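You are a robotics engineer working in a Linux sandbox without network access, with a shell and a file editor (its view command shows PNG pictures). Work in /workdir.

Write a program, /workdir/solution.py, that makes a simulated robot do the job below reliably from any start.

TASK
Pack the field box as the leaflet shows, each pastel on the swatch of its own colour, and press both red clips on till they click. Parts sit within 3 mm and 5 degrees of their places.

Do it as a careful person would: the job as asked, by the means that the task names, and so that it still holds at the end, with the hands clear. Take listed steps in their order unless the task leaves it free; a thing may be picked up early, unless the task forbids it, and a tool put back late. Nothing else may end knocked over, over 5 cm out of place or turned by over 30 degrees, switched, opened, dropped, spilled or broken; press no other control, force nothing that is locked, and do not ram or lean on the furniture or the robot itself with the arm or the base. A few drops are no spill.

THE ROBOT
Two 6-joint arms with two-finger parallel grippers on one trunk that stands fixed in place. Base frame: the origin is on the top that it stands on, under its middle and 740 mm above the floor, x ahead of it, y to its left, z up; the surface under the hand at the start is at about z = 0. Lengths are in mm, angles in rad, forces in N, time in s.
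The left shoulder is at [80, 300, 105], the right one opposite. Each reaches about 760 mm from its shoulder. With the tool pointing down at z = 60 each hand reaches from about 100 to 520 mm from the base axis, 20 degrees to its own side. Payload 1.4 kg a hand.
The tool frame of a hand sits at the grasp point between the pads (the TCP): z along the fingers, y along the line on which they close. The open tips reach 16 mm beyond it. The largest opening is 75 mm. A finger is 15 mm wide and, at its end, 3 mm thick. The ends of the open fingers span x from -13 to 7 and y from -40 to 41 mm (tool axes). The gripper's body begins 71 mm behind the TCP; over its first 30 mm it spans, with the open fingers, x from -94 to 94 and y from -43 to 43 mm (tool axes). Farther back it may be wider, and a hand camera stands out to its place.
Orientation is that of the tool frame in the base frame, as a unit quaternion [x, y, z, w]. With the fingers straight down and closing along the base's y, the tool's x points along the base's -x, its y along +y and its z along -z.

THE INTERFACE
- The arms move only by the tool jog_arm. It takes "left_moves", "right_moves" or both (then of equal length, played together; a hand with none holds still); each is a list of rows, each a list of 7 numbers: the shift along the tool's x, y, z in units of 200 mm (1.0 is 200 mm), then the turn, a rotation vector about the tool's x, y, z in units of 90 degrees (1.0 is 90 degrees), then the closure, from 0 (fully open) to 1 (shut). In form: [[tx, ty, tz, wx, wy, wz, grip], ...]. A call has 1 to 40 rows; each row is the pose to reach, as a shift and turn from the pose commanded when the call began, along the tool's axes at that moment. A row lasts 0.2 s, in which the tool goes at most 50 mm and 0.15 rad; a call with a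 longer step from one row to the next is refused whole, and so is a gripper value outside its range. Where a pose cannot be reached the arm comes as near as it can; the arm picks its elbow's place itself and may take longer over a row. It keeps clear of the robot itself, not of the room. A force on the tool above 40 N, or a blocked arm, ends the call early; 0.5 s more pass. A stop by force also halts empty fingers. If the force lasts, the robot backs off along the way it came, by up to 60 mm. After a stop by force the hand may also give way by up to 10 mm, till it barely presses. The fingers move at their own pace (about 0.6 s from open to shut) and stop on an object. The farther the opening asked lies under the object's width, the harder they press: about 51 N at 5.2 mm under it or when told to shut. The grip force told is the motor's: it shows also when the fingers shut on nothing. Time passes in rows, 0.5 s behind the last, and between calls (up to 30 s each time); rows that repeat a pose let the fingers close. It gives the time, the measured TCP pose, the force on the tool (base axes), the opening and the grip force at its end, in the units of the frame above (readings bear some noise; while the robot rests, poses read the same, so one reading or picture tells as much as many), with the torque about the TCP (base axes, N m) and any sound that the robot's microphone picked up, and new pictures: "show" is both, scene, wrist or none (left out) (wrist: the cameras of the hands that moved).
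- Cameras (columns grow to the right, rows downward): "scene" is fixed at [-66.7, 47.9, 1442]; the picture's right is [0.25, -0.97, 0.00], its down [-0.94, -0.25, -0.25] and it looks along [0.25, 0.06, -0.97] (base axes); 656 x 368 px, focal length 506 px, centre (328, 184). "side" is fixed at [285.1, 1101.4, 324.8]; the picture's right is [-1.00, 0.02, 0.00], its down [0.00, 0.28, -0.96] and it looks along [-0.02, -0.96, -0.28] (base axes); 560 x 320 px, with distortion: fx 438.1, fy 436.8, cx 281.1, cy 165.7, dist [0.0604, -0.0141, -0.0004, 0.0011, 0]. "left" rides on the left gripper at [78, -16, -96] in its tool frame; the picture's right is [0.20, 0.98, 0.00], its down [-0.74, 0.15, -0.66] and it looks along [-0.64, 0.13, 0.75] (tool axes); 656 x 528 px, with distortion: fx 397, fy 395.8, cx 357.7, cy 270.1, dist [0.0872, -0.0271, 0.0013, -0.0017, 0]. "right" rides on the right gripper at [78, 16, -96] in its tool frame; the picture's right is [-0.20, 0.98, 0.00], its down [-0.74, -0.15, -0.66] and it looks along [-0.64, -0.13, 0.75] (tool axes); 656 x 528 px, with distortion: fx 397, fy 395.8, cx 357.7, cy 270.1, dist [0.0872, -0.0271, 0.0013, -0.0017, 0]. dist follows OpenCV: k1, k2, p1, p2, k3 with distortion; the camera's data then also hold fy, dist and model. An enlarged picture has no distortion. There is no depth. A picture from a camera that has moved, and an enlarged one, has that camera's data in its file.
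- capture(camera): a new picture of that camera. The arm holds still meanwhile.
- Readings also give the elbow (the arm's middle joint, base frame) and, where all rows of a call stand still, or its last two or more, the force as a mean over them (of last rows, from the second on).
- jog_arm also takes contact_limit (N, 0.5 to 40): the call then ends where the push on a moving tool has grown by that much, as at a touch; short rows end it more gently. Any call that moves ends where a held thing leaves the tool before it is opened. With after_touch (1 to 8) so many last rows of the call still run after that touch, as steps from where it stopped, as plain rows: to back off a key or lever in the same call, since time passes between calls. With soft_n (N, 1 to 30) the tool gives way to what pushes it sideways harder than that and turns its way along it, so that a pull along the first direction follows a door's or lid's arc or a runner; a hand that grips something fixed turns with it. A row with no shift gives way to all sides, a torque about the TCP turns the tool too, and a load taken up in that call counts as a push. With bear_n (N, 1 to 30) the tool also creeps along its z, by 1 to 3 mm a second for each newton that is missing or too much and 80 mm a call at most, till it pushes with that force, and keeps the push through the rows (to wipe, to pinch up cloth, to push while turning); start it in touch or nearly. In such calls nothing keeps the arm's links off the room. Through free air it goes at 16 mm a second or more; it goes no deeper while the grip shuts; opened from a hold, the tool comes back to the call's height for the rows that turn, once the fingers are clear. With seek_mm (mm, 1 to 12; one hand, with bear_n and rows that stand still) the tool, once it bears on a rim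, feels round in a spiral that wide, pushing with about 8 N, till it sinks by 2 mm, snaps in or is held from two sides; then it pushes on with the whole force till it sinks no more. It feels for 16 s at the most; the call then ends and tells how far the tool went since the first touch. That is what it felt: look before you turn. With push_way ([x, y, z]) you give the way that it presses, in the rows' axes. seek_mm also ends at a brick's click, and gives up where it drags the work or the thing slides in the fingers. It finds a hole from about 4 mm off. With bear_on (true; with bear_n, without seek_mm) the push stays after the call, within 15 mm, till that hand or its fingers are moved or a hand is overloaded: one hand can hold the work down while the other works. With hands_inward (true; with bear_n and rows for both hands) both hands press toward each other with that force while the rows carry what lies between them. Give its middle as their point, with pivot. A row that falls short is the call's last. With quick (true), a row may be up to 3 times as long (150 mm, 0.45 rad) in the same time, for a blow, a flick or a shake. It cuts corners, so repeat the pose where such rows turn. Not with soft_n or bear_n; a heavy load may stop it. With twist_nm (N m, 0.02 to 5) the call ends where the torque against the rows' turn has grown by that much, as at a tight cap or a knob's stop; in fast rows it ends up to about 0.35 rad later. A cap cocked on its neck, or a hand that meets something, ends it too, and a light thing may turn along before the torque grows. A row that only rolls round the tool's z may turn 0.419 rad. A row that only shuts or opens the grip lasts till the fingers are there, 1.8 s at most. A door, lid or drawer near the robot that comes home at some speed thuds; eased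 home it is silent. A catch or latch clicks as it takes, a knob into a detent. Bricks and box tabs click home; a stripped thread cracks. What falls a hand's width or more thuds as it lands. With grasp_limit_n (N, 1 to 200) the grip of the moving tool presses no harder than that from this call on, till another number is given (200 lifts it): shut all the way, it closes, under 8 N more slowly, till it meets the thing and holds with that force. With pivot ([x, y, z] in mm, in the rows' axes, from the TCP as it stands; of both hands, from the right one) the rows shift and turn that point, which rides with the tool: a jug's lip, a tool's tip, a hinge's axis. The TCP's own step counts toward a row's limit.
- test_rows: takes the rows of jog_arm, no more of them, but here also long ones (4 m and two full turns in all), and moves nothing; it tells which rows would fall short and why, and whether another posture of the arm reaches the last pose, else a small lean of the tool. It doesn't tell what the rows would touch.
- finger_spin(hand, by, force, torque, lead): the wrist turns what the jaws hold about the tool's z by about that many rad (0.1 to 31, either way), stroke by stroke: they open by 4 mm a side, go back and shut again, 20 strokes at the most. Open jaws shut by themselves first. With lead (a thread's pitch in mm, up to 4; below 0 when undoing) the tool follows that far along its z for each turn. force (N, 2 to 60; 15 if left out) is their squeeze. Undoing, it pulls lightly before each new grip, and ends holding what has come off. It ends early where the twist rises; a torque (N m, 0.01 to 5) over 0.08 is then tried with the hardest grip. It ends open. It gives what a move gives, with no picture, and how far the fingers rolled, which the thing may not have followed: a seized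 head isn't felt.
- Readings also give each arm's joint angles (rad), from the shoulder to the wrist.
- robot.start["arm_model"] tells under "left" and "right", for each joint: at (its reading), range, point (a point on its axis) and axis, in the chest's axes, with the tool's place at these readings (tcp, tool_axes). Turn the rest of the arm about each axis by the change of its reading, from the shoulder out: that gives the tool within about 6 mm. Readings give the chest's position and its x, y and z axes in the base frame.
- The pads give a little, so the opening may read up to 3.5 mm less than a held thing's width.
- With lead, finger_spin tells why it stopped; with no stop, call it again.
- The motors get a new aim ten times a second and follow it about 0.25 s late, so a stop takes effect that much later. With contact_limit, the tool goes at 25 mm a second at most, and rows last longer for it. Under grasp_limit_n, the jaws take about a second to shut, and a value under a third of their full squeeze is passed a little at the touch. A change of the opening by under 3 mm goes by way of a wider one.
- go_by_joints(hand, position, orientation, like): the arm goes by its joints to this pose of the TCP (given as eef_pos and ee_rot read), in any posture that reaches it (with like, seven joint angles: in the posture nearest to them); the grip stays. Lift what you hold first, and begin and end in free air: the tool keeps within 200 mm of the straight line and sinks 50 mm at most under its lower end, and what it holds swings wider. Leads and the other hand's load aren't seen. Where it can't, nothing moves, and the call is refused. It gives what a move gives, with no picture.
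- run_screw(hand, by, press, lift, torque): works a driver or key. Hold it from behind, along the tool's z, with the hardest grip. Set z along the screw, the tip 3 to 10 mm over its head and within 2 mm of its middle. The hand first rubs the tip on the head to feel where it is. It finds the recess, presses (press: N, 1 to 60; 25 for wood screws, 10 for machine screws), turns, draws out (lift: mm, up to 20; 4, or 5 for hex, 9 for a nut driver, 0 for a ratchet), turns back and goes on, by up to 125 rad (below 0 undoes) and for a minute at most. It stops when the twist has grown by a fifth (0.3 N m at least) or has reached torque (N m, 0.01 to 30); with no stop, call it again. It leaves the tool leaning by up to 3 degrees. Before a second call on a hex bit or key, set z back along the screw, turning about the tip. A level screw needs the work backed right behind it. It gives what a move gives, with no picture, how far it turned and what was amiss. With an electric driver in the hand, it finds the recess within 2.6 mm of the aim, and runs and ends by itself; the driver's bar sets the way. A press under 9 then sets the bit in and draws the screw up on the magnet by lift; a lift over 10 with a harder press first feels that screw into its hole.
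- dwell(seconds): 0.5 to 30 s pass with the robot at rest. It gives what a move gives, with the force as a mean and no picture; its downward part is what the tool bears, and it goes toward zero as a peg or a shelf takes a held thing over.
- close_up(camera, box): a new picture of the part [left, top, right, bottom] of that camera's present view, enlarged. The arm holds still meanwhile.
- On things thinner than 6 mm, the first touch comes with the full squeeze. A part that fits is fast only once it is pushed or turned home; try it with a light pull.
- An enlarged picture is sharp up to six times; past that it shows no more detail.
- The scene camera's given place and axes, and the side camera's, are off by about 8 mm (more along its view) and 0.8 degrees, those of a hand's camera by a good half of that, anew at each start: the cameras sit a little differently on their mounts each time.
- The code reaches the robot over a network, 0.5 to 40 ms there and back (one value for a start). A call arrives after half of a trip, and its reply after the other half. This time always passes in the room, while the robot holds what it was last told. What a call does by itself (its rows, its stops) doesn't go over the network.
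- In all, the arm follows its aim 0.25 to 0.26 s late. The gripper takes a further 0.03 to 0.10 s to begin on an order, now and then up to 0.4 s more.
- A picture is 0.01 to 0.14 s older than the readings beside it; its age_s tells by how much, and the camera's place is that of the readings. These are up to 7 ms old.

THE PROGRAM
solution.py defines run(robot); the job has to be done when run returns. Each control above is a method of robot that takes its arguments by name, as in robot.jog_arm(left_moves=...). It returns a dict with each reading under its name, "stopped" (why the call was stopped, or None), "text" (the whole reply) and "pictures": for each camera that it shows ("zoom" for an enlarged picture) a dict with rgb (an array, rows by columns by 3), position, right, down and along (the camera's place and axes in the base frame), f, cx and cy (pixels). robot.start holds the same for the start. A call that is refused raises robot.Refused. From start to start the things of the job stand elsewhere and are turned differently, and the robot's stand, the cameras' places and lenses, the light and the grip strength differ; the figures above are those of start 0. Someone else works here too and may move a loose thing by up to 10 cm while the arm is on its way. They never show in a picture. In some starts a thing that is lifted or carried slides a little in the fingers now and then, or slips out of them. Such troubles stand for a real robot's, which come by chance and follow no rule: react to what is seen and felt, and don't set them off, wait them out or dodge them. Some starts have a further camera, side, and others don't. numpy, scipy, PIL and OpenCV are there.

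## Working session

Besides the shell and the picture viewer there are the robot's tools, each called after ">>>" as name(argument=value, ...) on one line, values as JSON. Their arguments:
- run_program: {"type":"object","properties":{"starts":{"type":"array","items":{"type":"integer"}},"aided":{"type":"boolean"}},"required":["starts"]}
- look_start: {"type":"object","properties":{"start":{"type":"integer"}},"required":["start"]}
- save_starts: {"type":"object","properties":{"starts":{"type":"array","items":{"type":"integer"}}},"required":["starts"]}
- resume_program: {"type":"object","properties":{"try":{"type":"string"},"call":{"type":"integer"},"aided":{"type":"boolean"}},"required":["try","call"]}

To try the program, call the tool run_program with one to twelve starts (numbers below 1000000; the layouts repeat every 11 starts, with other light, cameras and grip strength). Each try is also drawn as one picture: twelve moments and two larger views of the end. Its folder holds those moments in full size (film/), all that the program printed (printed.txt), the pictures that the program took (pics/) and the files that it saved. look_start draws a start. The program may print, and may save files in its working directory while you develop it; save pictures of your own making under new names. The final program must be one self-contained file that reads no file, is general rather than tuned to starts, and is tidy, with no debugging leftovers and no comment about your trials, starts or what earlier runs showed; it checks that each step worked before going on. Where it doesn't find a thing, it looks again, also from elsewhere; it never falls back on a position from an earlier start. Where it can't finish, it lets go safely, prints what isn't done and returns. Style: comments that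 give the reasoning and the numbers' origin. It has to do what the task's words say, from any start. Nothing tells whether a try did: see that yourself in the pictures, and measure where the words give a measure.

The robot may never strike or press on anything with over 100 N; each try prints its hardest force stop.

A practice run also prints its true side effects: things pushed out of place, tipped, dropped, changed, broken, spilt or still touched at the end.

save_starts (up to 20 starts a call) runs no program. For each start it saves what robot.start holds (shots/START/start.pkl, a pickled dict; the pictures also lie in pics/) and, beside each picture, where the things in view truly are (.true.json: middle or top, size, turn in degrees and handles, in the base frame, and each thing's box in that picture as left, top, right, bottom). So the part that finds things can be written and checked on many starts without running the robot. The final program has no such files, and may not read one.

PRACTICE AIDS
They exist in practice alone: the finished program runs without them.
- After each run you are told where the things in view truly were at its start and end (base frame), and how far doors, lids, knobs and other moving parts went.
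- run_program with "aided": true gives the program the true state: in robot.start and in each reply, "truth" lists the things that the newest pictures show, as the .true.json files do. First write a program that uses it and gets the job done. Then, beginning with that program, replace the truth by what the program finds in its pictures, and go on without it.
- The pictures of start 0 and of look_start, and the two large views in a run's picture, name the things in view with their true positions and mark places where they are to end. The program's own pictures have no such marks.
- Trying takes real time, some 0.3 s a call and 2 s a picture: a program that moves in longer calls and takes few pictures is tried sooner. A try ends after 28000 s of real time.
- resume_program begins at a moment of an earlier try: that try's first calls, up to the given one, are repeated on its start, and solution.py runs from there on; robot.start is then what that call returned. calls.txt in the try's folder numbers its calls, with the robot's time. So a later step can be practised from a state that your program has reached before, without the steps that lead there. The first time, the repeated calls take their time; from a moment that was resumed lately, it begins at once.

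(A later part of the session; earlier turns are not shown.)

```bash
cd /workdir; cat src/h_work.py
```

```text
# ---------------------------------------------------------------- handling the parts

def stray(part, T, seat):
    """How far a part at T is from a seat: its corners' greatest sideways and upward miss."""
    points = corners(part.blocks)[0, ::2]
    miss = apply(inv(seat) @ T, points) - points
    return np.linalg.norm(miss[:, :2], axis=1).max(), miss[:, 2].max()


def apparent(view, part, T, seat):
    """The same miss for its top corners, across the line of sight, which a picture tells best."""
    top = corners(part.blocks)[0, 1::2]
    sight, miss = unit(apply(seat, top) - view.T[:3, 3]), apply(T, top) - apply(seat, top)
    return np.linalg.norm(np.cross(miss, sight), axis=1).max()


def way_in(part, end):
    """A part's poses on its way into the box, in its seat's frame.

    Covers and clips go straight down their chamfers. The places of dividers and pastels have
    none at their ends and are only some 2 mm longer than they, which is the way that the camera
    judges worst. So one end goes in first, short of its wall, slides up to that, and then the
    other end comes down. A step is that end's shift and height, and the slant in degrees.
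    """
    if part.kind == 'pastel':
        steps = ([(-2, 11, 5)] + [(-4, height, 10) for height in (11, 9, 7.5, 6, 4.5, 2, 0)]
                 + [(shift, 0, 10) for shift in (-1, 2, 4)] + [(4, 0, angle) for angle in (8, 6, 4, 2)]
                 + [(shift, -1, 0) for shift in (4, 2, 0)])
    elif part.kind == 'divider':    # its grooves are 4 mm deep, so it cannot stay as far short
        steps = ([(-1, 36, 2.5)] + [(-1.5, height, 5) for height in (36, 34.5, 33, 31.5, 30, 28.5, 27, 25)]
                 + [(shift, 25, 5) for shift in (0.5, 2, 3)] + [(3, 25, angle) for angle in (4, 3, 2, 1, 0)]
                 + [(max(height - 13, 0) / 4, height, 0) for height in range(23, -2, -3)])
    else:
        heights = *(part.entry + np.linspace(3, -5, 7)), *range(part.entry - 5, 0, -4), -1
        steps = [(0, height, 0) for height in heights]
    tip = np.array([end * part.hold[3], 0, 0])
    return [pose(tip + [end * shift, 0, height]) @ turn(y=end * angle) @ pose(-tip) for shift, height, angle in steps]


class Job(Survey):
    """The map stays as the scene camera gives it, since that keeps neighbours true to each
    other. What a hand sees differs from it by that arm's errors and steers only that hand."""

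    def __init__(self, robot):
        super().__init__(robot)
        self.setbacks = 0       # how many there have been in a row
        self.presses = {}       # for each clip on the box: which arm pressed it, and from where

    def make_way(self, arm):
        """Park the other arm, and cruise 20 mm over the highest thing; cloths reach 50 mm."""
        top = max([apply(T, corners(blocks))[..., 2].max() for T, blocks in self.things()] + [50])
        for other in self.arms:
            other.cruise = top + 20
            if other is not arm and other.aim[0] * other.side < 0.8:
                other.rest()

    def spot(self, view, part):
        """Search a hand's whole picture for a part, on the ground and at three levels in the box."""
        middle = view.on_level(view.centre * [1, 0.7], 0)[:2]
        plan = Overhead([view], middle - 240, middle + 240)
        taken = [p.T if p.T is not None else self.box @ p.seat for p in self.parts if p.T is not None or p.packed]
        rivals = [p.mark[6:9] for p in self.parts if p.kind == part.kind and p.T is None and not p.packed]
        best = 0.7, None
        for ground in (BOARD_TOP / 2, *(self.box[2, 3] + np.array([SWATCH + 4, SWATCH + 17, RIM]))):
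            for _, T in plan.rectangles(part.mark, 25, ground):
                colour, mottle = paint(view, apply(T, top_points(part)))
                inside = (abs(apply(inv(self.box), T[:3, 3])[:2]) < (150, 90)).all()
                if (mottle > 2 or inside != (ground > BOARD_TOP) or likeness(colour, part.mark[6:9]) < 0.5
                        or colour_distance(colour, part.mark[6:9]) > colour_distance(colour, np.array(rivals)).min()):
                    continue
                fit = fit_blocks([view], part.blocks, T, spread(2, 2, 5, 6, 6, 3))
                # What lies at a slant outside the box, or amid clutter, is more likely a cloth's fold.
                odd = not inside and (slant(fit.T) > 15 or self.plan.clutter_gap(fit.T[None, :3, 3]) < 1)
                if (fit.support - 0.2 * odd > best[0] and fit.count > 30 and fit.T[2, 3] > ground - 10
                        and all(np.linalg.norm(gap(other, fit.T)[:3]) > 12 for other in taken)):
                    best = fit.support - 0.2 * odd, fit.T
        return best[1]

    def watcher(self, place):
        """Ready the arm that looks at a place most easily."""
        arm = min(self.arms, key=lambda a: abs(np.linalg.norm(place - a.base[:2]) - 350) - 40 * a.side)
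        self.make_way(arm)
        arm.open_to(75)
        return arm

    def hunt(self, part):
        """Look for a part that the scene camera does not show with the hands' cameras, first
        where it was lost. Each look takes in some 300 by 200 mm."""
        start = self.box[:2, 3] if part.last is None else part.last
        places = grid([110, 290, 470], np.arange(-340, 641, 196))
        for place in [start, *sorted(places, key=lambda p: np.linalg.norm(p - start))]:
            arm = self.watcher(place)
            out = place - arm.base[:2]
            T = pose((*(arm.base[:2] + unit(out) * np.linalg.norm(out).clip(200, 450)), 130))
            arm.travel(self.lookout(arm, T, np.degrees(np.arctan2(out[1], out[0])) + np.array([0, 45, -45])), look=True)
            view = arm.view()
            for T, blocks in self.things(box=BOX):
                view.hide(T @ pose((0, 0, -3)), corners(blocks))
            part.T = self.spot(view, part)
            if part.T is not None:
                return
        raise Setback(f'the {part.name} is nowhere to be seen')

    def sight(self, arm, part, guess, doubt):
        """A loose part's pose by the hand's picture; None where it shows too poorly."""
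        view = arm.view()
        for T, blocks in self.things(part, BOX):
            if np.linalg.norm(T[:3, 3] - part.T[:3, 3]) < 250:
                view.hide(guess @ inv(part.T) @ T, corners(blocks))
        if view.sees(apply(guess, top_points(part))).mean() < 0.35:
            return None
        up = abs(guess[2, :3]).argmax()

        def fit_within(aside, height, tilt, yaw):
            slack = spread(*np.roll([height, aside, aside], up), *np.roll([yaw, tilt, tilt], up))
            return fit_blocks([view], part.blocks, guess, slack, normal=up)
        fit = fit_within(doubt, 2, 1.5, 1.5)
        if fit.support < 0.6:
            wider = fit_within(2.5 * doubt, doubt, 0.75 * doubt, 3.75)
            fit = max(fit, wider, key=lambda f: f.support - 0.1 * (f is wider))
        if fit.support > 0.45:
            return fit.T
        # From close by the hand's shadow may dim the edges, so a second try makes do with less.
        if fit.support < 0.2 or doubt > 3 or not self.setbacks:
            part.T, part.last = None, part.T[:2, 3]
            part.absent.append(part.last)
            raise Setback(f'the {part.name} is not where it was')
        return None

    def choose(self, part):
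        """The cheapest way to take a part that the robot agrees to, with 3 mm to spare for the
        hand's own measure, and more where that kind of grasp has failed."""
        for arm, grasp in itertools.islice(self.options(part, self.arms), 150):
            self.make_way(arm)
            arm.open_to(grasp.opening)
            if arm.reaches(part.T @ grasp.reach, 3 + part.shunned.get((arm, grasp.side), 0)):
                return arm, grasp
        raise Setback(f'no arm gets at the {part.name}')

    def approach(self, arm, part, grasp):
        """Bring the hand high over a part, and tell where the part is by its picture."""
        arm.travel(arm.lifted(arm.near(part.T @ grasp.reach)), look=True)
        T = self.sight(arm, part, part.T, 5)
        if T is None:       # it lies behind a wall, so look along that
            arm.travel(self.lookout(arm, part.T, [grasp.side + 90, grasp.side - 90]), look=True)
            T = self.sight(arm, part, part.T, 5)
        return part.T if T is None else T

    def close_in(self, arm, part, grasp, T):
        """Look again from just above the part, and bring the fingers round it."""
        for _ in range(3):
            arm.travel(arm.near(T @ grasp.above), look=True)
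            before, T = T, self.sight(arm, part, T, 2.5)
            T = before if T is None else T
            if np.linalg.norm(gap(before, T)[:3]) < 5:
                break
        above = arm.near(T @ grasp.above)
        arm.go([above] + arm.line(T @ grasp.reach, 10, above), settle=True)
        if arm.lag()[2] > 7:
            raise Setback(f'a finger has met something by the {part.name}')
        return T

    def pick(self, part):
        """Take a part and tell which arm has it. A kind of grasp that fails is used less readily."""
        for _ in range(2):
            arm, grasp = self.choose(part)
            key = arm, grasp.side
            part.shunned[key] = part.shunned.get(key, 0) + 4
            T = self.approach(arm, part, grasp)
            if stray(part, T, part.T)[0] < 15:      # more than the arm's error: it has been moved
                break
            part.T = T
        T = self.close_in(arm, part, grasp, T)
        arm.grip(part.force)
        arm.clicked = False
        if not -3 < arm.opening - grasp.width < 2:
            raise Setback(f'the fingers missed the {part.name}')
        part.shunned.clear()
        pull = 0
        if self.pinned(part):       # lifting would overturn the box, so draw it out lengthwise
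            pull = 35 * np.sign(part.T[:3, 0] @ (part.T[:3, 3] - apply(self.box, self.over_box(part)).mean(0)))
        # The pads square the part up in three ways; in the others it keeps the hand's miss.
        arm.taken = arm.held = nudge(gap(arm.tool(), T @ grasp.reach) * [1, 0, 1, 0, 1, 0]) @ grasp.held
        arm.part, arm.width, part.origin, part.T = part, grasp.width, part.T @ pose((pull, 0, 0)), None
        if pull:
            arm.go(arm.line(T @ pose((pull, 0, 0)) @ grasp.reach, 2.5))
        return arm

    def see_load(self, arm, view):
        """Find how the part sits in the fingers. Along the pads it is off by up to 2 mm and
        2 degrees from how it was taken. That it has slid farther is believed only if the picture
        shows it clearly, which a dark pastel between dark fingers seldom does."""
        blocks, tool = arm.part.blocks, arm.tool()
        across = abs(arm.held[1, :3]) > 0.7

        def fit_within(slack, swing=0, drop=0):
            doubt = spread(*np.where(across, 0.5, slack), *np.where(across, slack, 1))
            guess = tool @ pose((0, 0, drop)) @ turn(y=swing) @ arm.taken
            return fit_blocks([view], blocks, guess, doubt, normal=across.argmax())
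        fit = fit_within(2)
        if fit.support < 0.9:       # a divider is seen so nearly end on that it needs more starts
            starts = grid([2], [-9, 9], [0, 5]) if arm.part.kind == 'divider' else []
            slid = max((fit_within(*start) for start in [[5], *starts]), key=lambda f: f.support)
            if slid.support > min(max(fit.support + 0.1, 0.8), fit.support + 0.35):
                fit, arm.taken = slid, inv(tool) @ slid.T
        if fit.support < 0.2:
            raise Setback(f'the {arm.part.name} is not in the fingers as it should be')
        if fit.support > 0.5:
            arm.held = inv(tool) @ fit.T
        view.hide(tool @ arm.held, corners(blocks))

    def see_box(self, arm, view, doubt):
        """Packed dividers and covers have little play, so they serve as marks too. The box's
        height and tilt are measured only where much of it is in view, and else kept."""
        marks, others = np.vstack([BOX, self.contents(KINDS[::2])]), self.contents(KINDS[1::2])
        guess, slack = levelled(arm.box, self.box), spread(doubt, doubt, 2, 0.2, 0.2, doubt / 3)
        fit = fit_blocks([view], marks, guess, slack, others)
        if fit.support < 0.7:       # the search may have been led off by a shadow's edge
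            close = fit_blocks([view], marks, guess, slack, others, start=guess, reach=2)
            fit = max(fit, close, key=lambda f: f.support)
        if fit.count > 350 and fit.support < (0.85 if doubt > 2 else 0.7):
            slack = spread(doubt + 1, doubt + 1, 4, 2, 2, 1.5)
            free = [fit_blocks([view], marks, guess @ pose((0, 0, rise)), slack, others) for rise in (-4, 0, 4)]
            fit = max(fit, *free, key=lambda f: f.support - 0.04 * (f in free))
        # Covers leave no colours to go by; after two setbacks the box has just been found twice.
        checked = self.setbacks < 2 and not any(p.packed for p in self.parts if p.kind == 'cover')
        if fit.support < 0.5 or (checked and pocket_off(view, fit.T, self.box_in_colour())):
            raise Setback('the box is not where it was')
        arm.box = fit.T
        if fit.count > 500 and fit.support > 0.72:
            self.box = self.box @ nudge(gap(self.box, levelled(self.box, fit.T)) / 2)

    def see_both(self, arm, doubt=2):
        view = arm.view()
        self.see_load(arm, view)
        self.see_box(arm, view, doubt)

    def let_go(self, arm):
        arm.open_to(arm.width + 8)
        arm.grip()
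        arm.part = None
        if slant(arm.tool() @ DOWN) > 55:       # the lower finger may be under the part
            arm.go(arm.line(arm.tool(arm.aim) @ pose((0, 0, -35)), 6))
        arm.rise()

    def set_down(self, arm):
        part = arm.part
        self.make_way(arm)
        T = self.free_spot(arm, self.arms)
        arm.travel(arm.lifted(arm.near(T @ putting(arm))), look=True)
        try:
            self.see_load(arm, arm.view())
        except Setback:
            pass        # the arm is soft enough to set it down however it hangs
        path = arm.line(pose((0, 0, -4)) @ T @ putting(arm), 12)
        arm.drive(path + path[-1:] * 2)
        part.T = T
        part.regrips += 1
        self.let_go(arm)

    def abandon(self, arm):
        """As a last resort, lower the load where it is till it rests on something, and let go."""
        points = apply(arm.tool() @ arm.held, corners(arm.part.blocks)).reshape(-1, 3)
        sink = next((s for s in range(0, 400, 4) if self.room(points - [0, 0, s]) < 0), np.inf)
        path = arm.line(pose((0, 0, -min(sink, points[:, 2].min()))) @ arm.tool(), 12)
        arm.drive(path + path[-1:] * 2)
        self.let_go(arm)

    def lower(self, arm, seat):
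        """Line the part up just over its opening, lower it, and tell whether it went in.

        The aims swing by a little more than the joints' friction meanwhile, so that the box can
        guide it. After a miss they shift by a little more than the play, to one side and then to
        the other: for a pastel across, for the others, whose sides have chamfers, along the view."""
        part = arm.part
        for _ in range(4):
            goal = arm.box @ seat @ pose((0, 0, part.entry + 4)) @ inv(arm.held)
            arm.go(arm.line(goal, 15), look=True)
            if np.linalg.norm(arm.lag()[:2]) > 6:
                raise Setback(f'the {part.name} has caught on the box')
            self.see_both(arm)
            if stray(part, goal @ arm.held, arm.box @ seat)[0] < 1:
                break
        shift = (0, -1.3, 1.3)[part.misses % 3]
        hand = inv(arm.held) @ pose((0, shift, 0) if part.kind == 'pastel' else (shift, 0, 0))
        ends = [np.sign(arm.held[0, 0])] if part.kind == 'divider' else [1, -1]     # the end in view
        ways = [[arm.box @ seat @ T @ hand for T in way_in(part, end)] for end in ends]
        way = min(ways, key=lambda way: self.hand_cost(arm, way[len(way) // 2], arm.width, part))
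        path = [arm.near(T) + 1.2 * arm.FRICTION * (-1) ** k for k, T in enumerate(way)]
        arm.drive(path + [arm.near(arm.box @ seat @ pose((0, 0, -1.5)) @ inv(arm.held))] * 2, look=True)
        if arm.clicked:
            return True
        if part.kind != 'divider':      # its groove hides its end; on the rim it holds the hand 10 mm up
            self.see_both(arm)
        aside, above = stray(part, arm.tool() @ arm.held, arm.box @ seat)
        return aside < 8 and above < min(part.entry - 2.5, 7.5)     # else an end may be on the rim

    def press(self, arm):
        """Press a clip on with the open fingertips, beside its handle. Fingers that grip it may
        pull it loose again, which takes only some 8 N. The arm gives 0.75 N for each mm that its
        aim lies too deep: about 12, 16 and 22 N here."""
        arm.open_to(arm.width + 8)
        arm.grip()
        rest = arm.tool(arm.aim)
        for depth in (16, 22, 30):
            path = arm.line(pose((0, 0, -depth)) @ rest, 3)
            arm.drive(path + path[-1:] * 2)
            if arm.clicked:
                break
        arm.go(arm.line(rest, 8))

    def fastened(self):
        return sum(arm.clicks for arm in self.arms)

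    def fasten(self):
        """Press the clips anew if the sounds tell that one is loose; they do not tell which."""
        clips = [part for part in self.presses if part.packed]
        for part in clips:
            if self.fastened() < len(clips):
                arm, aim = self.presses[part]
                self.make_way(arm)
                arm.open_to(75)
                arm.travel(aim, settle=True)
                arm.clicked, arm.width = False, 2 * part.hold[3]
                self.press(arm)
                arm.rise()
        if self.fastened() < len(clips):
            raise Setback('a clip has not clicked')

    def inspect(self, arm, part, seat):
        """Look at a part in the box from its side, where a raised end shows best."""
        arm.open_to(75)
        arm.travel(self.lookout(arm, arm.box @ seat, [90, -90]), look=True)
        view, others = arm.view(), moved(np.vstack([BOX, self.contents()]), inv(seat))
        bare = arm.view()
        bare.hide(arm.box @ seat, corners(part.blocks))
        self.see_box(arm, bare, 3)
        seat = arm.box @ seat
        snug = fit_blocks([view], part.blocks, seat, spread(0.7, 0.5, 1, 1, 0.5, 0.5), others, start=seat, reach=2)
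        loose = fit_blocks([view], part.blocks, seat, spread(2, 1.5, 4, 3, 3.5, 1.5), others, normal=1)
        fit = loose if loose.support > snug.support + 0.1 else snug
        limit = 2.4 if self.setbacks < 2 else 3     # the task allows 3 mm; at first, less the camera's error
        if fit.support < 0.45 or apparent(view, part, fit.T, seat) > limit:
            part.T = self.box @ inv(arm.box) @ (fit.T if fit.support > 0.45 else seat)
            part.misses += 1
            raise Setback(f'the {part.name} does not sit right')

    def insert(self, arm, seat):
        """Bring the held part to its seat, let go and look whether it sits there."""
        part = arm.part
        arm.travel(arm.lifted(arm.near(arm.box @ seat @ pose((0, 0, part.entry + 4)) @ inv(arm.held))), look=True)
        self.see_both(arm, 5)
        for _ in range(3):
            if self.seating(arm, part, arm.held, arm.width)[0] > 25:
                return      # it has turned in the fingers
            if self.lower(arm, seat):
                break
            part.misses += 1
        else:
            return
        part.T = self.box @ seat
        if part.kind == 'clip':
            self.presses[part] = arm, arm.aim
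            self.press(arm)
        # Until it has been looked at, it may stand on the rim.
        arm.cruise = max(arm.cruise, self.box[2, 3] + RIM + part.blocks[:, 5].max() + 8)
        self.let_go(arm)
        if not arm.clicked:
            self.inspect(arm, part, seat)
        part.T, part.packed = None, True

    def holder(self, part):
        return next((arm for arm in self.arms if arm.part is part), None)

    def empty_hands(self, but=None):
        for arm in self.arms:
            if arm.part not in (None, but):
                self.set_down(arm)

    def locate(self, part):
        self.empty_hands(but=part)
        if part.T is None and not self.holder(part):
            self.hunt(part)

    def see_roll(self, part):
        """Find how far a clip is rolled over. One outline fits several rolls, so look twice."""
        ground = pose((0, 0, apply(part.T, corners(CLIP))[..., 2].min()))
        T, looks = levelled(part.T @ pose((0, 0, 18)), ground), []
        arm, rolls = self.watcher(T[:2, 3]), np.arange(-165, 181, 15)
        for angles in ([35, -35, 145, -145], [90, -90]):
            arm.travel(self.lookout(arm, T, angles), look=True)
            view = arm.view()
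            looks.append([fit_blocks([view], CLIP, T @ rolled(CLIP, roll), spread(5, 5, 5, 3, 3, 3),
                                     normal=1 + (abs(abs(roll) - 90) > 45)) for roll in rolls])
        scores = np.mean([[fit.support for fit in fits] for fits in looks], 0) + 0.04 * (rolls == 0)
        T = looks[-1][scores.argmax()].T
        if scores.max() > 0.5:
            part.T = T if T[2, 1] > 0 else T @ turn(z=180)      # its +y edge is the upper one

    def turn_upright(self, part):
        """A clip that has slipped from the fingers or been missed may lie on its side or back."""
        for _ in range(3):
            self.see_roll(part)
            if not toppled(part):
                return
            self.set_down(self.pick(part))
        raise Setback(f'the {part.name} does not stay on its legs')

    def pack(self, part):
        """Pack a part, by way of a free spot where it must change hands or grips."""
        for _ in range(3):
            self.locate(part)
            if part.kind == 'clip' and self.setbacks and not self.holder(part):
                self.turn_upright(part)
            arm = self.holder(part) or self.pick(part)
            self.make_way(arm)
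            cost, seat = self.seating(arm, part, arm.held, arm.width)
            if cost < 3 * REGRIP:
                self.insert(arm, seat)
            if part.packed:
                return
            self.set_down(arm)
        raise Setback(f'no grip on the {part.name} serves to pack it')

    def secure(self, part):
        """Make sure that a part is found and that the box does not rest on it."""
        self.locate(part)
        if self.pinned(part):
            self.pick(part)
            self.box, self.gauged = levelled(self.box, pose((0, 0, BOARD_TOP))), False
            self.empty_hands()
            self.survey()

    def free_hand(self, arm):
        """After a setback: find out what a closed hand has, and open it unless that is a free part."""
        part, arm.part = arm.part, None
        arm.grip()
        if part and arm.clicked and part.kind == 'clip':    # lifting it would lift the box
            part.T, part.packed = None, True
            self.presses.setdefault(part, (arm, arm.aim))
        elif part and arm.closure == 1 and arm.holding():
            if arm.reply[arm.name + '_contact_force'][2] > -3.5:    # a part alone reads 2 N at most
                arm.part = part
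                return
            part.T = self.box @ part.seat       # the box hangs on it, so put both down again
            sink = (arm.tool() @ arm.held)[2, 3] - part.T[2, 3]
            arm.drive(arm.line(pose((0, 0, -sink)) @ arm.tool(), 4))
        elif part:
            part.last = arm.tool()[:2, 3]
        arm.width = arm.opening
        self.let_go(arm)

    def recover(self, thorough):
        """Get the hands clear, then look at everything anew. A part that is still held stays so
        at first, as the box may have been moved onto a spot that was free."""
        for arm in self.arms:
            if arm.balks:
                arm.edge_away()
            if arm.part or arm.closure == 1:
                self.free_hand(arm)
        for arm in self.arms:
            if arm.part:
                arm.rest()
                try:
                    self.follow_box(self.photograph(self.box[:2, 3] - 320, self.box[:2, 3] + 320))
                finally:
                    if thorough:
                        self.set_down(arm)
        if self.plan is not None and not any(arm.part for arm in self.arms):
            self.survey(wide=thorough)

    def insist(self, tries, step, *arguments):
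        """Try a step so many times and tell whether it worked. After a setback nothing is tried
        until the scene has been taken in again. A picture with nothing to fit in it may also
        upset the arithmetic, which counts as a setback."""
        for _ in range(tries):
            try:
                if self.setbacks:
                    self.recover(thorough=self.setbacks > 1)
                step(*arguments)
                self.setbacks = 0
                return True
            except (Setback, self.robot.Refused, ValueError, TypeError, IndexError, cv2.error) as trouble:
                print('Setback:', trouble)
                self.setbacks += 1
        return False

    def prepare(self):
        for arm in self.arms:
            arm.sync()
        self.calibrate(4 + 2 * self.setbacks)
        self.survey()

    def work(self):
        """Follow the leaflet. No step begins before the one before it is complete."""
        ready = self.insist(3, self.prepare)
        if ready:
            propped = slant(self.box) > 2.5 or any(map(self.pinned, self.parts))
            for part in sorted(self.parts, key=lambda p: p.T is None):      # a propped box may hide some
                self.insist(2, self.secure, part)
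            if propped:                 # now that it lies level, the box is a better gauge for the arms
                ready = self.insist(3, self.prepare)
        for kind in KINDS if ready else []:
            if kind in KINDS[2:]:       # the pastels have left room to set things down
                self.insist(2, self.survey)
            parts = [p for p in self.parts if p.kind == kind]
            for part in parts * 2:
                if self.setbacks < 12:  # else three parts in a row have failed
                    self.insist(4, lambda: part.packed or self.pack(part))
            if not all(p.packed for p in parts):
                break
        self.insist(3, self.empty_hands)
        for arm in self.arms:
            if arm.part:
                self.setbacks = 0       # recovering may be just what fails
                self.insist(1, self.abandon, arm)
        self.insist(2, self.fasten)
        for arm in self.arms:
            self.insist(2, arm.rest)
        left = [p.name for p in self.parts if not p.packed]
        if left:
            print('Not packed:', ', '.join(left))
        elif self.fastened() < len(self.presses):
            print('All is packed, but a clip has not clicked.')
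        else:
            print('All is packed, and both clips have clicked.')


def run(robot):
    Job(robot).work()
```

```bash
cd /workdir; cat src/d_find.py; cat src/g_job.py
```

```text
# ---------------------------------------------------------------- finding parts anywhere

class Overhead(View):
    """Pictures from one place, joined and turned into a view straight down on a region."""
    LEVEL = 20          # about the height of the parts' tops
    PIXEL = 1.25        # mm; a divider's top is then five pixels wide

    def __init__(self, views, low, high):
        eye = views[0].T[:3, 3]
        size = tuple(int(n) for n in (np.array(high) - low) / self.PIXEL)
        focal = (eye[2] - self.LEVEL) / self.PIXEL
        self.T, self.focal = pose(eye) @ turn(x=180), np.array([focal, focal])
        self.centre = np.array([eye[0] - low[0], high[1] - eye[1]]) / self.PIXEL
        image, valid = np.zeros((size[1], size[0], 3), np.uint8), np.zeros(size[::-1], np.uint8)
        rays = self.rays([(0, 0), (1, 0), (0, 1)])
        for v in views:
            K = np.array([[v.focal[0], 0, v.centre[0]], [0, v.focal[1], v.centre[1]], [0, 0, 1]])
            H = K @ v.T[:3, :3].T @ np.c_[rays[1] - rays[0], rays[2] - rays[0], rays[0]]
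            inner = cv2.erode(v.valid, np.ones((5, 5)), borderValue=0)
            seen = cv2.warpPerspective(inner, H, size, flags=cv2.WARP_INVERSE_MAP) > 0
            patch = cv2.warpPerspective(v.raw, H, size, flags=cv2.WARP_INVERSE_MAP | cv2.INTER_CUBIC)[seen]
            if valid[seen].any():       # exposures differ, which would leave seams
                patch = patch * np.median(((image[seen] + 1.0) / (patch + 1.0))[valid[seen] > 0], 0)
            image[seen], valid[seen] = patch.round().clip(0, 255), 1
        super().__init__(image, self.focal, self.centre, self.T, valid, views[0].gain)
        self.known, self.leaflets = np.zeros_like(valid), np.zeros_like(valid)      # not searched
        # For 16 directions: how clear an edge runs across it at or next to each pixel, 0 to 15.
        gx, gy = (cv2.Sobel(self.image, cv2.CV_32F, *d, scale=1 / 8) for d in ((1, 0), (0, 1)))
        xx, xy, yy = (cv2.transform(a * b, np.ones((1, 3))) for a, b in ((gx, gx), (gx, gy), (gy, gy)))
        self.across = []
        for angle in np.arange(16) * np.pi / 16:
            c, s = float(np.cos(angle)), float(np.sin(angle))
            power = 3 * (c * c * xx + 2 * c * s * xy + s * s * yy) - 2 * (xx + yy)
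            clear = np.sqrt(power.clip(0))
            clear = (16.5 * clear / (clear + 7)).clip(max=15).astype(np.uint8)
            self.across.append(cv2.dilate(clear, np.ones((3, 3))))

    def rule_out(self, T, blocks):
        """Nothing else is to be found where this thing lies."""
        self.hide(T, corners(blocks))
        outline = cv2.convexHull(self.project(apply(T, corners(blocks))).reshape(-1, 2).astype(np.int32))
        cv2.fillConvexPoly(self.known, outline, 1)

    def rectangles(self, top, count, ground=BOARD_TOP / 2):
        """The best places for the top face of this block, as (score, pose) with its part
        standing at that height. An edge behind a known thing counts as half seen."""
        level = top[5] + ground
        half = (top[3:5] - top[9] / 3) * self.focal[0] / (self.T[2, 3] - level)
        pad = int(np.hypot(*half)) + 2
        maps = [np.pad(np.where(self.known, 8, m), pad) for m in self.across]
        rows, columns = self.valid.shape
        best, which = np.zeros((rows, columns), np.uint16), np.zeros((rows, columns), np.uint8)
        angles = np.linspace(0, np.pi, int(min(half[0], 70) * 1.2), endpoint=False)
        for index, angle in enumerate(angles):
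            axes = np.array([[np.cos(angle), np.sin(angle)], [-np.sin(angle), np.cos(angle)]])
            pairs = []
            for k in (0, 1):
                edge = maps[int(round(angle / np.pi * 16) + 8 * k) % 16]
                sides = []
                for sign in (-1, 1):
                    total = np.zeros((rows, columns), np.uint8)
                    for t in np.linspace(-1, 1, 8) * max(half[1 - k] - 3, 0.5):
                        u, v = np.round(pad + sign * half[k] * axes[k] + t * axes[1 - k]).astype(int)
                        total += edge[v:v + rows, u:u + columns]
                    sides.append(total)
                pairs.append(cv2.multiply(*sides, scale=1 / 60))
            score = cv2.multiply(*pairs, dtype=cv2.CV_16U)
            which = cv2.max(which, cv2.compare(score, best, cv2.CMP_GT) & index)
            best = cv2.max(best, score)
        best[cv2.erode(self.leaflets | self.known, np.ones((7, 7))) > 0] = 0
        found = []
        for _ in range(count):
            _, score, _, (u, v) = cv2.minMaxLoc(best)
            cv2.circle(best, (u, v), int(min(half[1], 12)) + 3, 0, -1)
            place = self.on_level((u, v), level) - [0, 0, top[5]]
            found.append(((score / 240 ** 2) ** 0.25, pose(place) @ turn(z=-np.degrees(angles[which[v, u]]))))
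        return found


class Plan(Overhead):
    """The scene camera's view of the table, which also tells free ground from clutter."""

    def __init__(self, views, low, high):
        super().__init__(views, low, high)
        self.grounds = self.bare_ground()
        for _ in range(3):
            self.level_tint()
            self.grounds = self.bare_ground()
        if self.grounds[1].any():       # the board serves as the colour reference
            self.image *= np.float32(BOARD / np.median(self.image[self.grounds[1] > 0], 0)).clip(0.6, 1.6)
        self.stands = []        # pose and blocks of the leaflets and of the wall behind them
        self.find_leaflets()

    def bare_ground(self):
        """Masks of table and board, by their tints, which shadows change little. They are among
        the three commonest within the arms' easy reach, with the grey of robot and foam; the
        board's is the least blue of those that are not far rarer than the second."""
        smooth = cv2.blur(self.image, (3, 3)) + 3
        tint = (smooth[..., :2] / smooth.sum(2, keepdims=True) * 200).astype(np.uint8)
        rest = (self.valid > 0) & (smooth[..., 1] > 35)
        reach = int(self.project((500, 0, self.LEVEL))[0])
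        kinds = []
        for _ in range(3):
            counts = cv2.calcHist([tint[:, :reach]], [0, 1], rest[:, :reach].astype(np.uint8), [200, 200], [0, 200] * 2)
            peak = np.array(cv2.minMaxLoc(cv2.GaussianBlur(counts, (0, 0), 1))[3][::-1])
            mask = rest & (np.linalg.norm((tint - peak.astype(np.float32)) / [6, 3.5], axis=2) < 1)
            kinds.append((mask[:, :reach].sum(), peak.sum(), mask.astype(np.uint8)))
            rest = rest & ~mask
        kinds.sort(key=lambda k: -k[0])
        board = max((k for k in kinds if k[0] >= 0.4 * kinds[1][0]), key=lambda k: k[1])
        return [next(k for k in kinds if k is not board)[2], board[2]]

    def level_tint(self):
        """A lamp from one side tints the table unevenly. Each ground is of one colour, so what
        differs from that, averaged over some 80 mm, is the light's and is divided out."""
        def shrunk(image):
            return cv2.resize(np.float32(image), None, fx=1 / 8, fy=1 / 8, interpolation=cv2.INTER_AREA)
        logs = np.log(shrunk(self.image) + 3)
        tint, sums = logs - logs.mean(2, keepdims=True), np.zeros((*logs.shape[:2], 4), np.float32)
        for mask in self.grounds:
            bare = shrunk(mask) > 0.9
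            bare[:, int(self.project((520, 0, self.LEVEL))[0] / 8):] = False      # leaflets stand there
            if bare.any():
                sums[bare] = np.c_[tint[bare] - np.median(tint[bare], 0), np.ones(bare.sum())]
        sums = cv2.GaussianBlur(sums, (0, 0), 10 / self.PIXEL)
        self.image /= cv2.resize(np.exp(sums[..., :3] / (sums[..., 3:] + 1e-3)), self.valid.shape[::-1])

    def find_leaflets(self):
        """A leaflet is a big patch of white beyond the board (x = 520) and the parked arms, with
        holes where its pictures are. It is 300 mm high and leans back by 33 degrees from its
        lower edge, toward a wall some 200 mm behind that."""
        white = self.image.min(2) > np.maximum(0.82 * self.image.max(2), 112)
        white = cv2.morphologyEx(white & ~(self.grounds[0] | self.grounds[1]), cv2.MORPH_OPEN, np.ones((3, 3)))
        outlines = cv2.findContours(cv2.dilate(white, np.ones((3, 3))), cv2.RETR_EXTERNAL, cv2.CHAIN_APPROX_SIMPLE)[0]
        for hull in map(cv2.convexHull, outlines):
            if cv2.contourArea(hull) > 5000 and self.on_level(hull.mean((0, 1)), 0)[0] > 520:
                cv2.fillConvexPoly(self.leaflets, hull, 1)
                outline = self.on_level(cv2.approxPolyDP(hull, 6, True)[:, 0], 0)
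                foot = outline[outline[:, 0] < outline[:, 0].min() + 25]
                T = pose((foot[:, 0].mean(), 0, 0))
                ends = np.array([foot[:, 1].min(), foot[:, 1].max()])
                self.stands += [(T @ turn(y=33), np.array([block((0, 150), tuple(ends), (0, 300), PAPER)])),
                                (T, np.array([block((185, 400), tuple(ends + [-250, 250]), (0, 1000), PAPER)]))]

    def ground_shares(self, points):
        """How many of these points show the bare table, and how many the bare board."""
        pixels = self.project(points)
        return np.array([sample(mask, pixels, cv2.INTER_NEAREST).mean() for mask in self.grounds])

    def even(self, points):
        """Whether no edge runs through these points."""
        pixels = self.project(points)
        return (np.max([sample(m, pixels, cv2.INTER_NEAREST) for m in self.across[::2]], 0) > 7).mean() < 0.04

    def grounded(self, T, blocks):
        """T moved along the line of sight to the height of the ground round the part."""
        table, board = self.ground_shares(apply(T, ring(blocks))) + 0.01
        sight = T[:3, 3] - self.T[:3, 3]
        return pose(sight * (BOARD_TOP * board / (table + board) - T[2, 3]) / sight[2]) @ T

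    def map_clutter(self):
        """Note how far it is to the big things that are neither ground nor known."""
        other = self.valid & ~(self.grounds[0] | self.grounds[1] | cv2.dilate(self.known, np.ones((5, 5))))
        other = cv2.morphologyEx(other & ~self.leaflets, cv2.MORPH_CLOSE, np.ones((5, 5)))
        other = cv2.morphologyEx(other, cv2.MORPH_OPEN, np.ones((29, 29)))      # stains are smaller
        self.clutter = cv2.distanceTransform((other == 0).astype(np.uint8), cv2.DIST_L2, 3) * self.PIXEL

    def clutter_gap(self, points):
        """How far points keep from the leaflets and from that clutter: cloths, 45 mm high."""
        pixels = self.project(points * [1, 1, 0]).clip(0, np.array(self.valid.shape[::-1]) - 1.01)
        return min([np.maximum(sample(self.clutter, pixels), points[:, 2] - 45).min()]
                   + [block_gap(points, T, blocks) for T, blocks in self.stands])


def colour_at(view, T, x, y, z):
    """The median colour on a patch of a part, or None where it is hidden."""
    points = apply(T, grid(x, y, [z]))
    points = points[view.sees(points)]
    return np.median(view.colours(view.project(points)), 0) if len(points) > 3 else None


def swatch_colours(view, box):
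    return [colour_at(view, box, np.linspace(x - 13, x + 13, 9), [y - 3, y, y + 3], SWATCH) for x, y in POCKETS]


def colour_distance(seen, colour):
    """In deviations. Sun and shade change the brightness by some 13 %, the tint by some 5 %."""
    sheen = 15 + 0.3 * np.max(colour, -1, keepdims=True)      # swamps a strong colour's weak channels
    d = np.log(seen + sheen) - np.log(colour + sheen)
    level = d.mean(-1, keepdims=True)
    return np.sqrt((((d - level) / 0.05) ** 2).sum(-1) + (level[..., 0] / 0.13) ** 2)


def surface(view, T, blocks):
    """Points spread over the box that are in view, and the colours that they should show."""
    points = grid(np.arange(-150, 151, 5.3), np.arange(-90, 91, 4.1), [FOAM_TOP])
    points = points[view.sees(apply(T, points), 3)]
    which, colours = cast(blocks, apply(inv(T), view.T[:3, 3]), points)
    return apply(T, points[which >= 0]), colours[which >= 0]


def camera_gain(view, T):
    """By how much a camera shows the empty box's foam and walls brighter, per colour."""
    points, colours = surface(view, T, BOX)
    plain = (colours == FOAM).all(1) | (colours == WALNUT).all(1)
    return view.gain * np.median(view.colours(view.project(points[plain])) / colours[plain], 0)


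def colour_misfit(seen, colours):
    """The share of many points whose tint or relative brightness is wrong, from logarithms."""
    level = (seen - colours).mean(-1, keepdims=True)
    tint = (((seen - colours - level) / 0.2) ** 2).sum(-1, keepdims=True)
    return (tint + ((level - np.median(level, -2, keepdims=True)) / 0.5) ** 2).clip(max=1).mean((-2, -1))


def pocket_off(view, T, blocks):
    """Whether the box's colours fit better one pocket or one bay away, where edges look the same.
    What a shift takes out of view counts like a wrong match, of which some 60 % misfits. With
    little of the box in view, as past a held cover, there is no telling."""
    misfits, counts = [], []
    for shift in ((0, 0, 0), (0, ROW, 0), (0, -ROW, 0), (BAY, 0, 0), (-BAY, 0, 0)):
        points, colours = surface(view, T @ pose(shift), blocks)
        seen = view.colours(view.project(points))
        misfits.append(colour_misfit(np.log(seen + 15), np.log(colours + 15)) if len(points) > 100 else 1)
        counts.append(len(points) + 1)
    shares = (np.array(counts) / counts[0]).clip(max=1)
    return counts[0] > 150 and (shares * misfits + (1 - shares) * 0.6).min() < 0.88 * misfits[0]


def match_box(view, T, blocks, doubt):
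    """The pose near T at which the box's colours fit the picture best. Its edges alone would not
    do from afar, since they repeat with the pockets. Random poses are tried, the best kept and
    varied, each time by less; a variation is sized by how far it moves the picture."""
    points, colours = surface(view, T, blocks)
    if len(points) < 50:
        return T
    random = np.random.default_rng(0)
    pick = random.permutation(len(points))[:350]
    points, colours = apply(inv(T), points[pick]), np.log(colours[pick] + 15).astype(np.float32)
    rates = np.array([view.project(apply(T @ nudge(step / 100), points)) - view.project(apply(T, points))
                      for step in np.diag(doubt)]).reshape(6, -1) * 100

    def misfit(image, steps):
        moves = steps * doubt
        placed = points @ Rotation.from_rotvec(moves[:, 3:]).as_matrix().transpose(0, 2, 1) + moves[:, None, :3]
        seen = sample(image, view.project(apply(T, placed)))
        tinge = np.median(seen - colours, 1, keepdims=True)     # white balance is off by up to some 15 %
        tinge = (tinge - tinge.mean(2, keepdims=True)).clip(-0.15, 0.15)
        outside = (seen[..., 0] == 0).mean(1)
        return colour_misfit(seen - tinge, colours) + 0.5 * outside ** 2 + 0.001 * (steps ** 2).sum(1)
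    best = np.zeros((1, 6))
    for pixels, count in ((1000, 5000), (16, 2000), (11, 1500), (7, 1000), (4, 600), (2, 400)):
        shape = np.linalg.inv(rates @ rates.T / len(points) / (pixels / 2) ** 2 + np.eye(6))
        steps = np.resize(best, (count, 6)) + random.multivariate_normal(np.zeros(6), shape, count)
        image = np.log(cv2.GaussianBlur(view.image, (0, 0), min(pixels / 4, 4)) + 15)
        costs = np.concatenate([misfit(image, some) for some in np.split(steps, count // 50)])
        best = steps[np.argsort(costs)[:count // 50]]
    return T @ nudge(best[0] * doubt)


def footprint(blocks, margin, step=6.0):
    """Points that cover the ground under these blocks and a margin round them."""
    low, high = blocks[:, :2].min(0) - margin, blocks[:, 3:5].max(0) + margin
    return grid(*(np.linspace(a, b, int((b - a) / step) + 2) for a, b in zip(low, high)), [0])


def ring(blocks):
    points = footprint(blocks, 16)
    return points[(abs(points[:, :2]) > blocks[:, 3:5].max(0) + 7).any(1)]


def top_points(part):
    """Points on the face that a part is searched by, clear of its edges."""
    x, y, z = part.mark[3:6]
    return grid(np.linspace(5 - x, x - 5, 9), np.linspace(-1, 1, 3) * max(y - 5, 1), [z])


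def paint(view, points):
    """The colour of a patch and how mottled it is (1: as by grain), or None if it is mostly hidden.
    A part is of one colour all over, which tells it from swatches and print."""
    seen = view.colours(view.project(points[view.sees(points)]))
    if len(seen) < 0.35 * len(points):
        return None, np.inf
    colour = np.median(seen, 0)
    return colour, np.percentile(np.linalg.norm(seen - colour, axis=1), 75) / (0.06 * colour.max() + 5)


def sightings(plan, parts):
    """Where the plan shows these parts of one kind: a pose or None for each."""
    model = parts[0]
    patch, surround = top_points(model), ring(model.blocks)
    colours = np.array([p.mark[6:9] for p in parts])
    found = []
    for shape, T in plan.rectangles(model.mark, 250 if model.kind in ('pastel', 'cover') else 60):
        colour, mottle = paint(plan, apply(T, patch))
        # Bare ground round it tells a part from pictures on the leaflets and from the box.
        cost = 8 * (1 - shape) + 8 * max(0.55 - plan.ground_shares(apply(T, surround)).sum(), 0)
        if colour is not None:
            found.append((cost + min(mottle, 3) + min(colour_distance(colour, colours).min(), 3), cost, colour, T))
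    kept = []
    for _, cost, colour, T in sorted(found, key=lambda f: f[0])[:3 * len(parts) + 10]:
        blocks = pastel_blocks(colour) if model.kind == 'pastel' else model.blocks
        fit = fit_blocks([plan], blocks, plan.grounded(T, blocks), spread(2.5, 2, 1, 2, 3, 3), reach=3)
        colour, mottle = paint(plan, apply(fit.T, patch))
        if colour is not None:
            # A shadow's edge mottles a true part too, so much mottle counts little more than some.
            kept.append((cost + 2.2 * np.log1p(mottle) + 8 * (1 - fit.support), colour, fit.T))
    kept.sort(key=lambda f: f[0] + colour_distance(f[1], colours).min())
    apart = []
    for cost, colour, T in kept:
        size = model.blocks[:, 3:5].max(0) * [1.7, 1.5] + [0, 3]
        if all((abs(apply(inv(other), T[:3, 3])[:2]) > size).any() for _, _, other in apart):
            apart.append((cost, colour, T))
    costs = np.array([cost + colour_distance(colour, colours) for cost, colour, _ in apart]).reshape(-1, len(parts))
    for column, part in enumerate(parts):
        for row, (_, _, T) in enumerate(apart):
            # Parts that look alike keep their places; a place that a hand found empty is doubted.
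            costs[row, column] -= 0.2 * (part.T is not None and np.linalg.norm(gap(part.T, T)[:3]) < 20)
            costs[row, column] += 3 * sum(np.linalg.norm(place - T[:2, 3]) < 12 for place in part.absent)
    costs = np.vstack([costs, np.full((len(parts),) * 2, 11.0)])        # rows for "not seen"
    rows, columns = linear_sum_assignment(costs)
    poses = [None] * len(parts)
    for row, column in zip(rows, columns):
        poses[column] = apart[row][2] if row < len(apart) else None
    return poses


# ---------------------------------------------------------------- taking stock

class Survey(Scene):
    """Keeps the scene up to date with the scene camera, and the arms true to it."""

    def __init__(self, robot):
        super().__init__()
        self.robot, self.arms = robot, [Arm(robot, 'left'), Arm(robot, 'right')]
        self.fix = np.eye(4)        # corrects the scene camera's given pose
        self.gauged = False         # whether the hands have measured the box's height and tilt

    def photograph(self, low, high, enlarged=True):
        """A plan of a region, from close-ups that have about the plan's own resolution."""
        picture = self.robot.capture(camera='scene')['pictures']['scene']
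        whole = View.of(picture, self.fix @ camera_pose(picture))
        points = grid(*np.linspace(low, high, 30).T, [Plan.LEVEL])
        reach = np.min([np.linalg.norm(points - arm.base, axis=1) for arm in self.arms], 0)
        pixels = whole.project(points[whole.sees(points) & (reach < 620)])
        full = np.array(whole.valid.shape[::-1])
        size = full * min(Plan.PIXEL * whole.focal[0] / whole.T[2, 3], 1)
        first, span = pixels.min(0), np.ptp(pixels, axis=0)
        count, views = np.ceil(span / (size - 6)), [whole]
        for index in grid(*map(np.arange, count)) if enlarged else []:
            corner = (first + span * (index + 0.5) / count - size / 2).clip(0, full - size)
            if ((pixels > corner) & (pixels < corner + size)).all(1).sum() > 3:
                reply = self.robot.close_up(camera='scene', box=[int(v) for v in (*corner, *(corner + size))])
                views.append(View.of(reply['pictures']['zoom'], whole.T))
        return Plan(views, low, high)

    def find_box(self, plan):
        """From straight above the box's height and tilt hardly show, so they stay as a hand has
        measured them unless others fit clearly better; far better, if the box has not been moved."""
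        blocks = np.vstack([BOX, self.contents()])
        guesses = [T for _, T in plan.rectangles(np.array(block(144, 84, (0, RIM), WALNUT)), 5)]
        if self.box is not None:    # its ends look alike, and nobody turns it by a quarter turn
            guesses = [T @ turn(z=180 * (T[:3, 0] @ self.box[:3, 0] < 0)) for T in guesses]
        fit = max((fit_blocks([plan], blocks, T, spread(3, 3, 4, 2, 2, 1), reach=5) for T in guesses),
                  key=lambda f: f.support)
        for T in [] if self.box is None else [self.box, levelled(fit.T, self.box)]:
            level = fit_blocks([plan], blocks, T, spread(3, 3, 0.2, 0.1, 0.1, 1))
            pixels = plan.project([B[:3, 3] for B in (self.box, level.T, fit.T)])
            stayed = self.gauged and np.ptp(pixels, axis=0).max() < 5
            if level.support > max(fit.support - (0.3 if stayed else 0.1), 0.5):
                fit = level
                break
        if fit.support < 0.5:
            raise Setback('the box is not in sight')
        self.box = fit.T

    def read_swatches(self):
        """Turn the box's frame the leaflet's way round, and seat each pastel on its swatch.
        Where the colours leave a doubt of under two deviations, the leaflet decides."""
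        pastels = [p for p in self.parts if p.kind == 'pastel']
        seen = np.array(swatch_colours(self.plan, self.box))
        costs = colour_distance(seen[:, None], np.array([swatch_colour(p) for p in pastels]))
        if np.trace(costs[::-1]) < np.trace(costs):
            self.box, costs = self.box @ turn(z=180), costs[::-1]
        order = linear_sum_assignment(costs - 2 * np.eye(len(pastels)))[1]
        first = self.parts.index(pastels[0])
        for k, (x, y) in enumerate(POCKETS):
            self.parts[first + k] = pastels[order[k]]
            pastels[order[k]].seat = pose((x, y, SWATCH))

    def follow_box(self, plan):
        """Find the box anew, and with it whatever lies loose in it."""
        riders, before = [p for p in self.parts if self.in_box(p)], self.box
        self.find_box(plan)
        for part in riders:
            part.T = self.box @ inv(before) @ part.T
        for arm in self.arms:
            arm.box = self.box

    def survey(self, kinds=('cover', 'clip', 'divider', 'pastel'), wide=False):
        """Swing the arms out of view and find the box and the loose parts, big ones first so
        that their handles are not taken for pastels. The kit lies mostly to the left."""
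        self.arms[0].rest(2.3)
        self.arms[1].rest()
        if self.box is None or wide:
            self.find_box(self.photograph((-20, -800), (740, 800), enlarged=False))
        middle, half = (0, 920) if wide else (self.box[1, 3] * 0.5 + 100, 640)
        self.plan = self.photograph((-160 if wide else -20, middle - half), (740, middle + half))
        self.follow_box(self.plan)
        if kinds:
            self.plan.rule_out(self.box, BOX_HULL)
        for kind in kinds:
            parts = [p for p in self.parts if p.kind == kind and not p.packed and not self.in_box(p)]
            for part, T in zip(parts, sightings(self.plan, parts) if parts else []):
                if T is not None:       # else a hand will look where it was last seen
                    part.T = T
                    self.plan.rule_out(T, part.blocks)
        self.racks = self.racks or [p.T for p in self.parts if p.kind == 'divider' and p.T is not None]
        self.plan.map_clutter()

    def viewpoints(self, arm, count):
        """Readings from which this hand sees much of the box, as unlike each other as can be.
        The arm is not calibrated yet and may be 30 mm off, so they keep 45 mm clear."""
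        points = apply(self.box, grid(np.linspace(-140, 140, 9), np.linspace(-80, 80, 5), [FOAM_TOP]))
        options = []
        for x, y, z, yaw, lean, tilt in grid(np.arange(-160, 161, 80), np.arange(-240, 241, 80), [115, 150],
                                             [-60, -30, 0, 30, 60], [0, -20], [-12, 0, 12]):
            place = np.r_[self.box[:2, 3] + [x, y], z]
            out = place - arm.base
            T = pose(place) @ turn(z=np.degrees(np.arctan2(out[1], out[0]))) @ turn(x=tilt, y=lean) @ turn(z=yaw) @ DOWN
            q = arm.joints(T, 0.1)
            if q is not None and np.hypot(*out[:2]) > 150:
                p = apply(inv(T @ arm.mount), points)       # the fingers fill the picture's lower half
                seen = (abs(p[:, 0]) < 0.7 * p[:, 2]) & (abs(p[:, 1] / p[:, 2] + 0.3) < 0.35) & (p[:, 2] > 0)
                options.append((seen.mean(), q))
        most = max((share for share, _ in options), default=0)
        options = [q for share, q in sorted(options, key=lambda o: -o[0]) if share > 0.6 * most
                   and self.room(arm.body(q, 75)[::3]) > 45]
        chosen = options[:1]
        while len(chosen) < min(count, len(options)):
            chosen.append(max(options, key=lambda q: np.linalg.norm((q - chosen) * [2, 3, 3, 2, 2, 0.7], axis=1).min()))
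        return chosen[:1] + sorted(chosen[1:], key=lambda q: q[5])

    def solve_offsets(self, sights, guess, doubt):
        """The joints' offsets and the box's pose that explain all (arm, readings, box in the
        camera's frame). Play and sag leave some 2 mm and 0.4 degrees unexplained."""
        def misfit(x):
            box = guess @ nudge(x[12:])
            for arm, offsets in zip(self.arms, x[:12].reshape(2, 6)):
                arm.offsets = offsets
            return np.concatenate([x[:12] / 0.04, x[12:] / doubt] + [
                gap(box, arm.tool(q) @ arm.mount @ seen) / spread(2, 2, 2, 0.4, 0.4, 0.4) for arm, q, seen in sights])
        scale = np.r_[[0.01] * 12, 3, 3, 3, [0.01] * 3]
        x = least_squares(misfit, np.zeros(18), x_scale=scale, loss='soft_l1', f_scale=2).x
        misfit(x)
        self.box = guess @ nudge(x[12:])

    def calibrate(self, looks):
        """Let both hands look at the box from several postures. That gives each joint's offset,
        each camera's mount and exposure, and the error in the scene camera's pose."""
        self.survey(kinds=())
        self.read_swatches()
        before, sights, doubt = self.box, [], spread(20, 20, 8, 2, 2, 1.5)
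        for arm, count in zip(self.arms, (looks + 1, looks)):       # the left arm has more to do
            pictures, gains = [self.robot.start['pictures'][arm.name]], []
            arm.open_to(75)
            for q in self.viewpoints(arm, count):
                arm.travel(q, look=True)
                pictures.append(arm.reply['pictures'][arm.name])
                view = arm.view()
                T = match_box(view, self.box, self.box_in_colour(), spread(25, 25, 15, 3, 3, 3) / (2 if gains else 1))
                view = View.of(pictures[-1], view.T, camera_gain(view, T))
                view.hide(arm.tool(), hand_solids(75))
                fit = fit_blocks([view], BOX, T, spread(2, 2, 5, 2, 2, 1), reach=5)
                if fit.support > 0.6:
                    gains.append(camera_gain(view, fit.T))
                    sights.append((arm, arm.read, inv(view.T) @ fit.T))
                    self.solve_offsets(sights, before, doubt)
            if len(gains) < 2 or not arm.fit_mount(pictures):
                raise Setback(f'the {arm.name} hand does not see the box or its own fingers')
            arm.gain = np.median(gains, 0)
            arm.rest()
        self.solve_offsets(sights, before, doubt)
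        if slant(self.box) < 2.5:       # so nothing is under it: it lies on the board
            lying, doubt = pose((0, 0, BOARD_TOP)), spread(20, 20, 0.7, 0.1, 0.1, 1.5)
        else:                           # its lowest corner is on the board or the table
            low = apply(self.box, corners(BOX)[0])[:, 2].min()
            lying, doubt = pose((0, 0, BOARD_TOP / 2 - low)) @ self.box, spread(20, 20, 2, 1, 1, 1.5)
        self.solve_offsets(sights, levelled(before, lying), doubt)
        true, self.box = self.box, before
        self.find_box(self.photograph(before[:2, 3] - 280, before[:2, 3] + 280))
        if np.linalg.norm(self.box[:2, 3] - before[:2, 3]) > 5:
            raise Setback('the box was moved meanwhile')
        middle = (0, 0, FOAM_TOP)
        change = pose(apply(true, middle)) @ turn(z=heading(true) - heading(before)) @ pose(-apply(before, middle))
        self.fix, self.box, self.gauged = change @ self.fix, true, True
```

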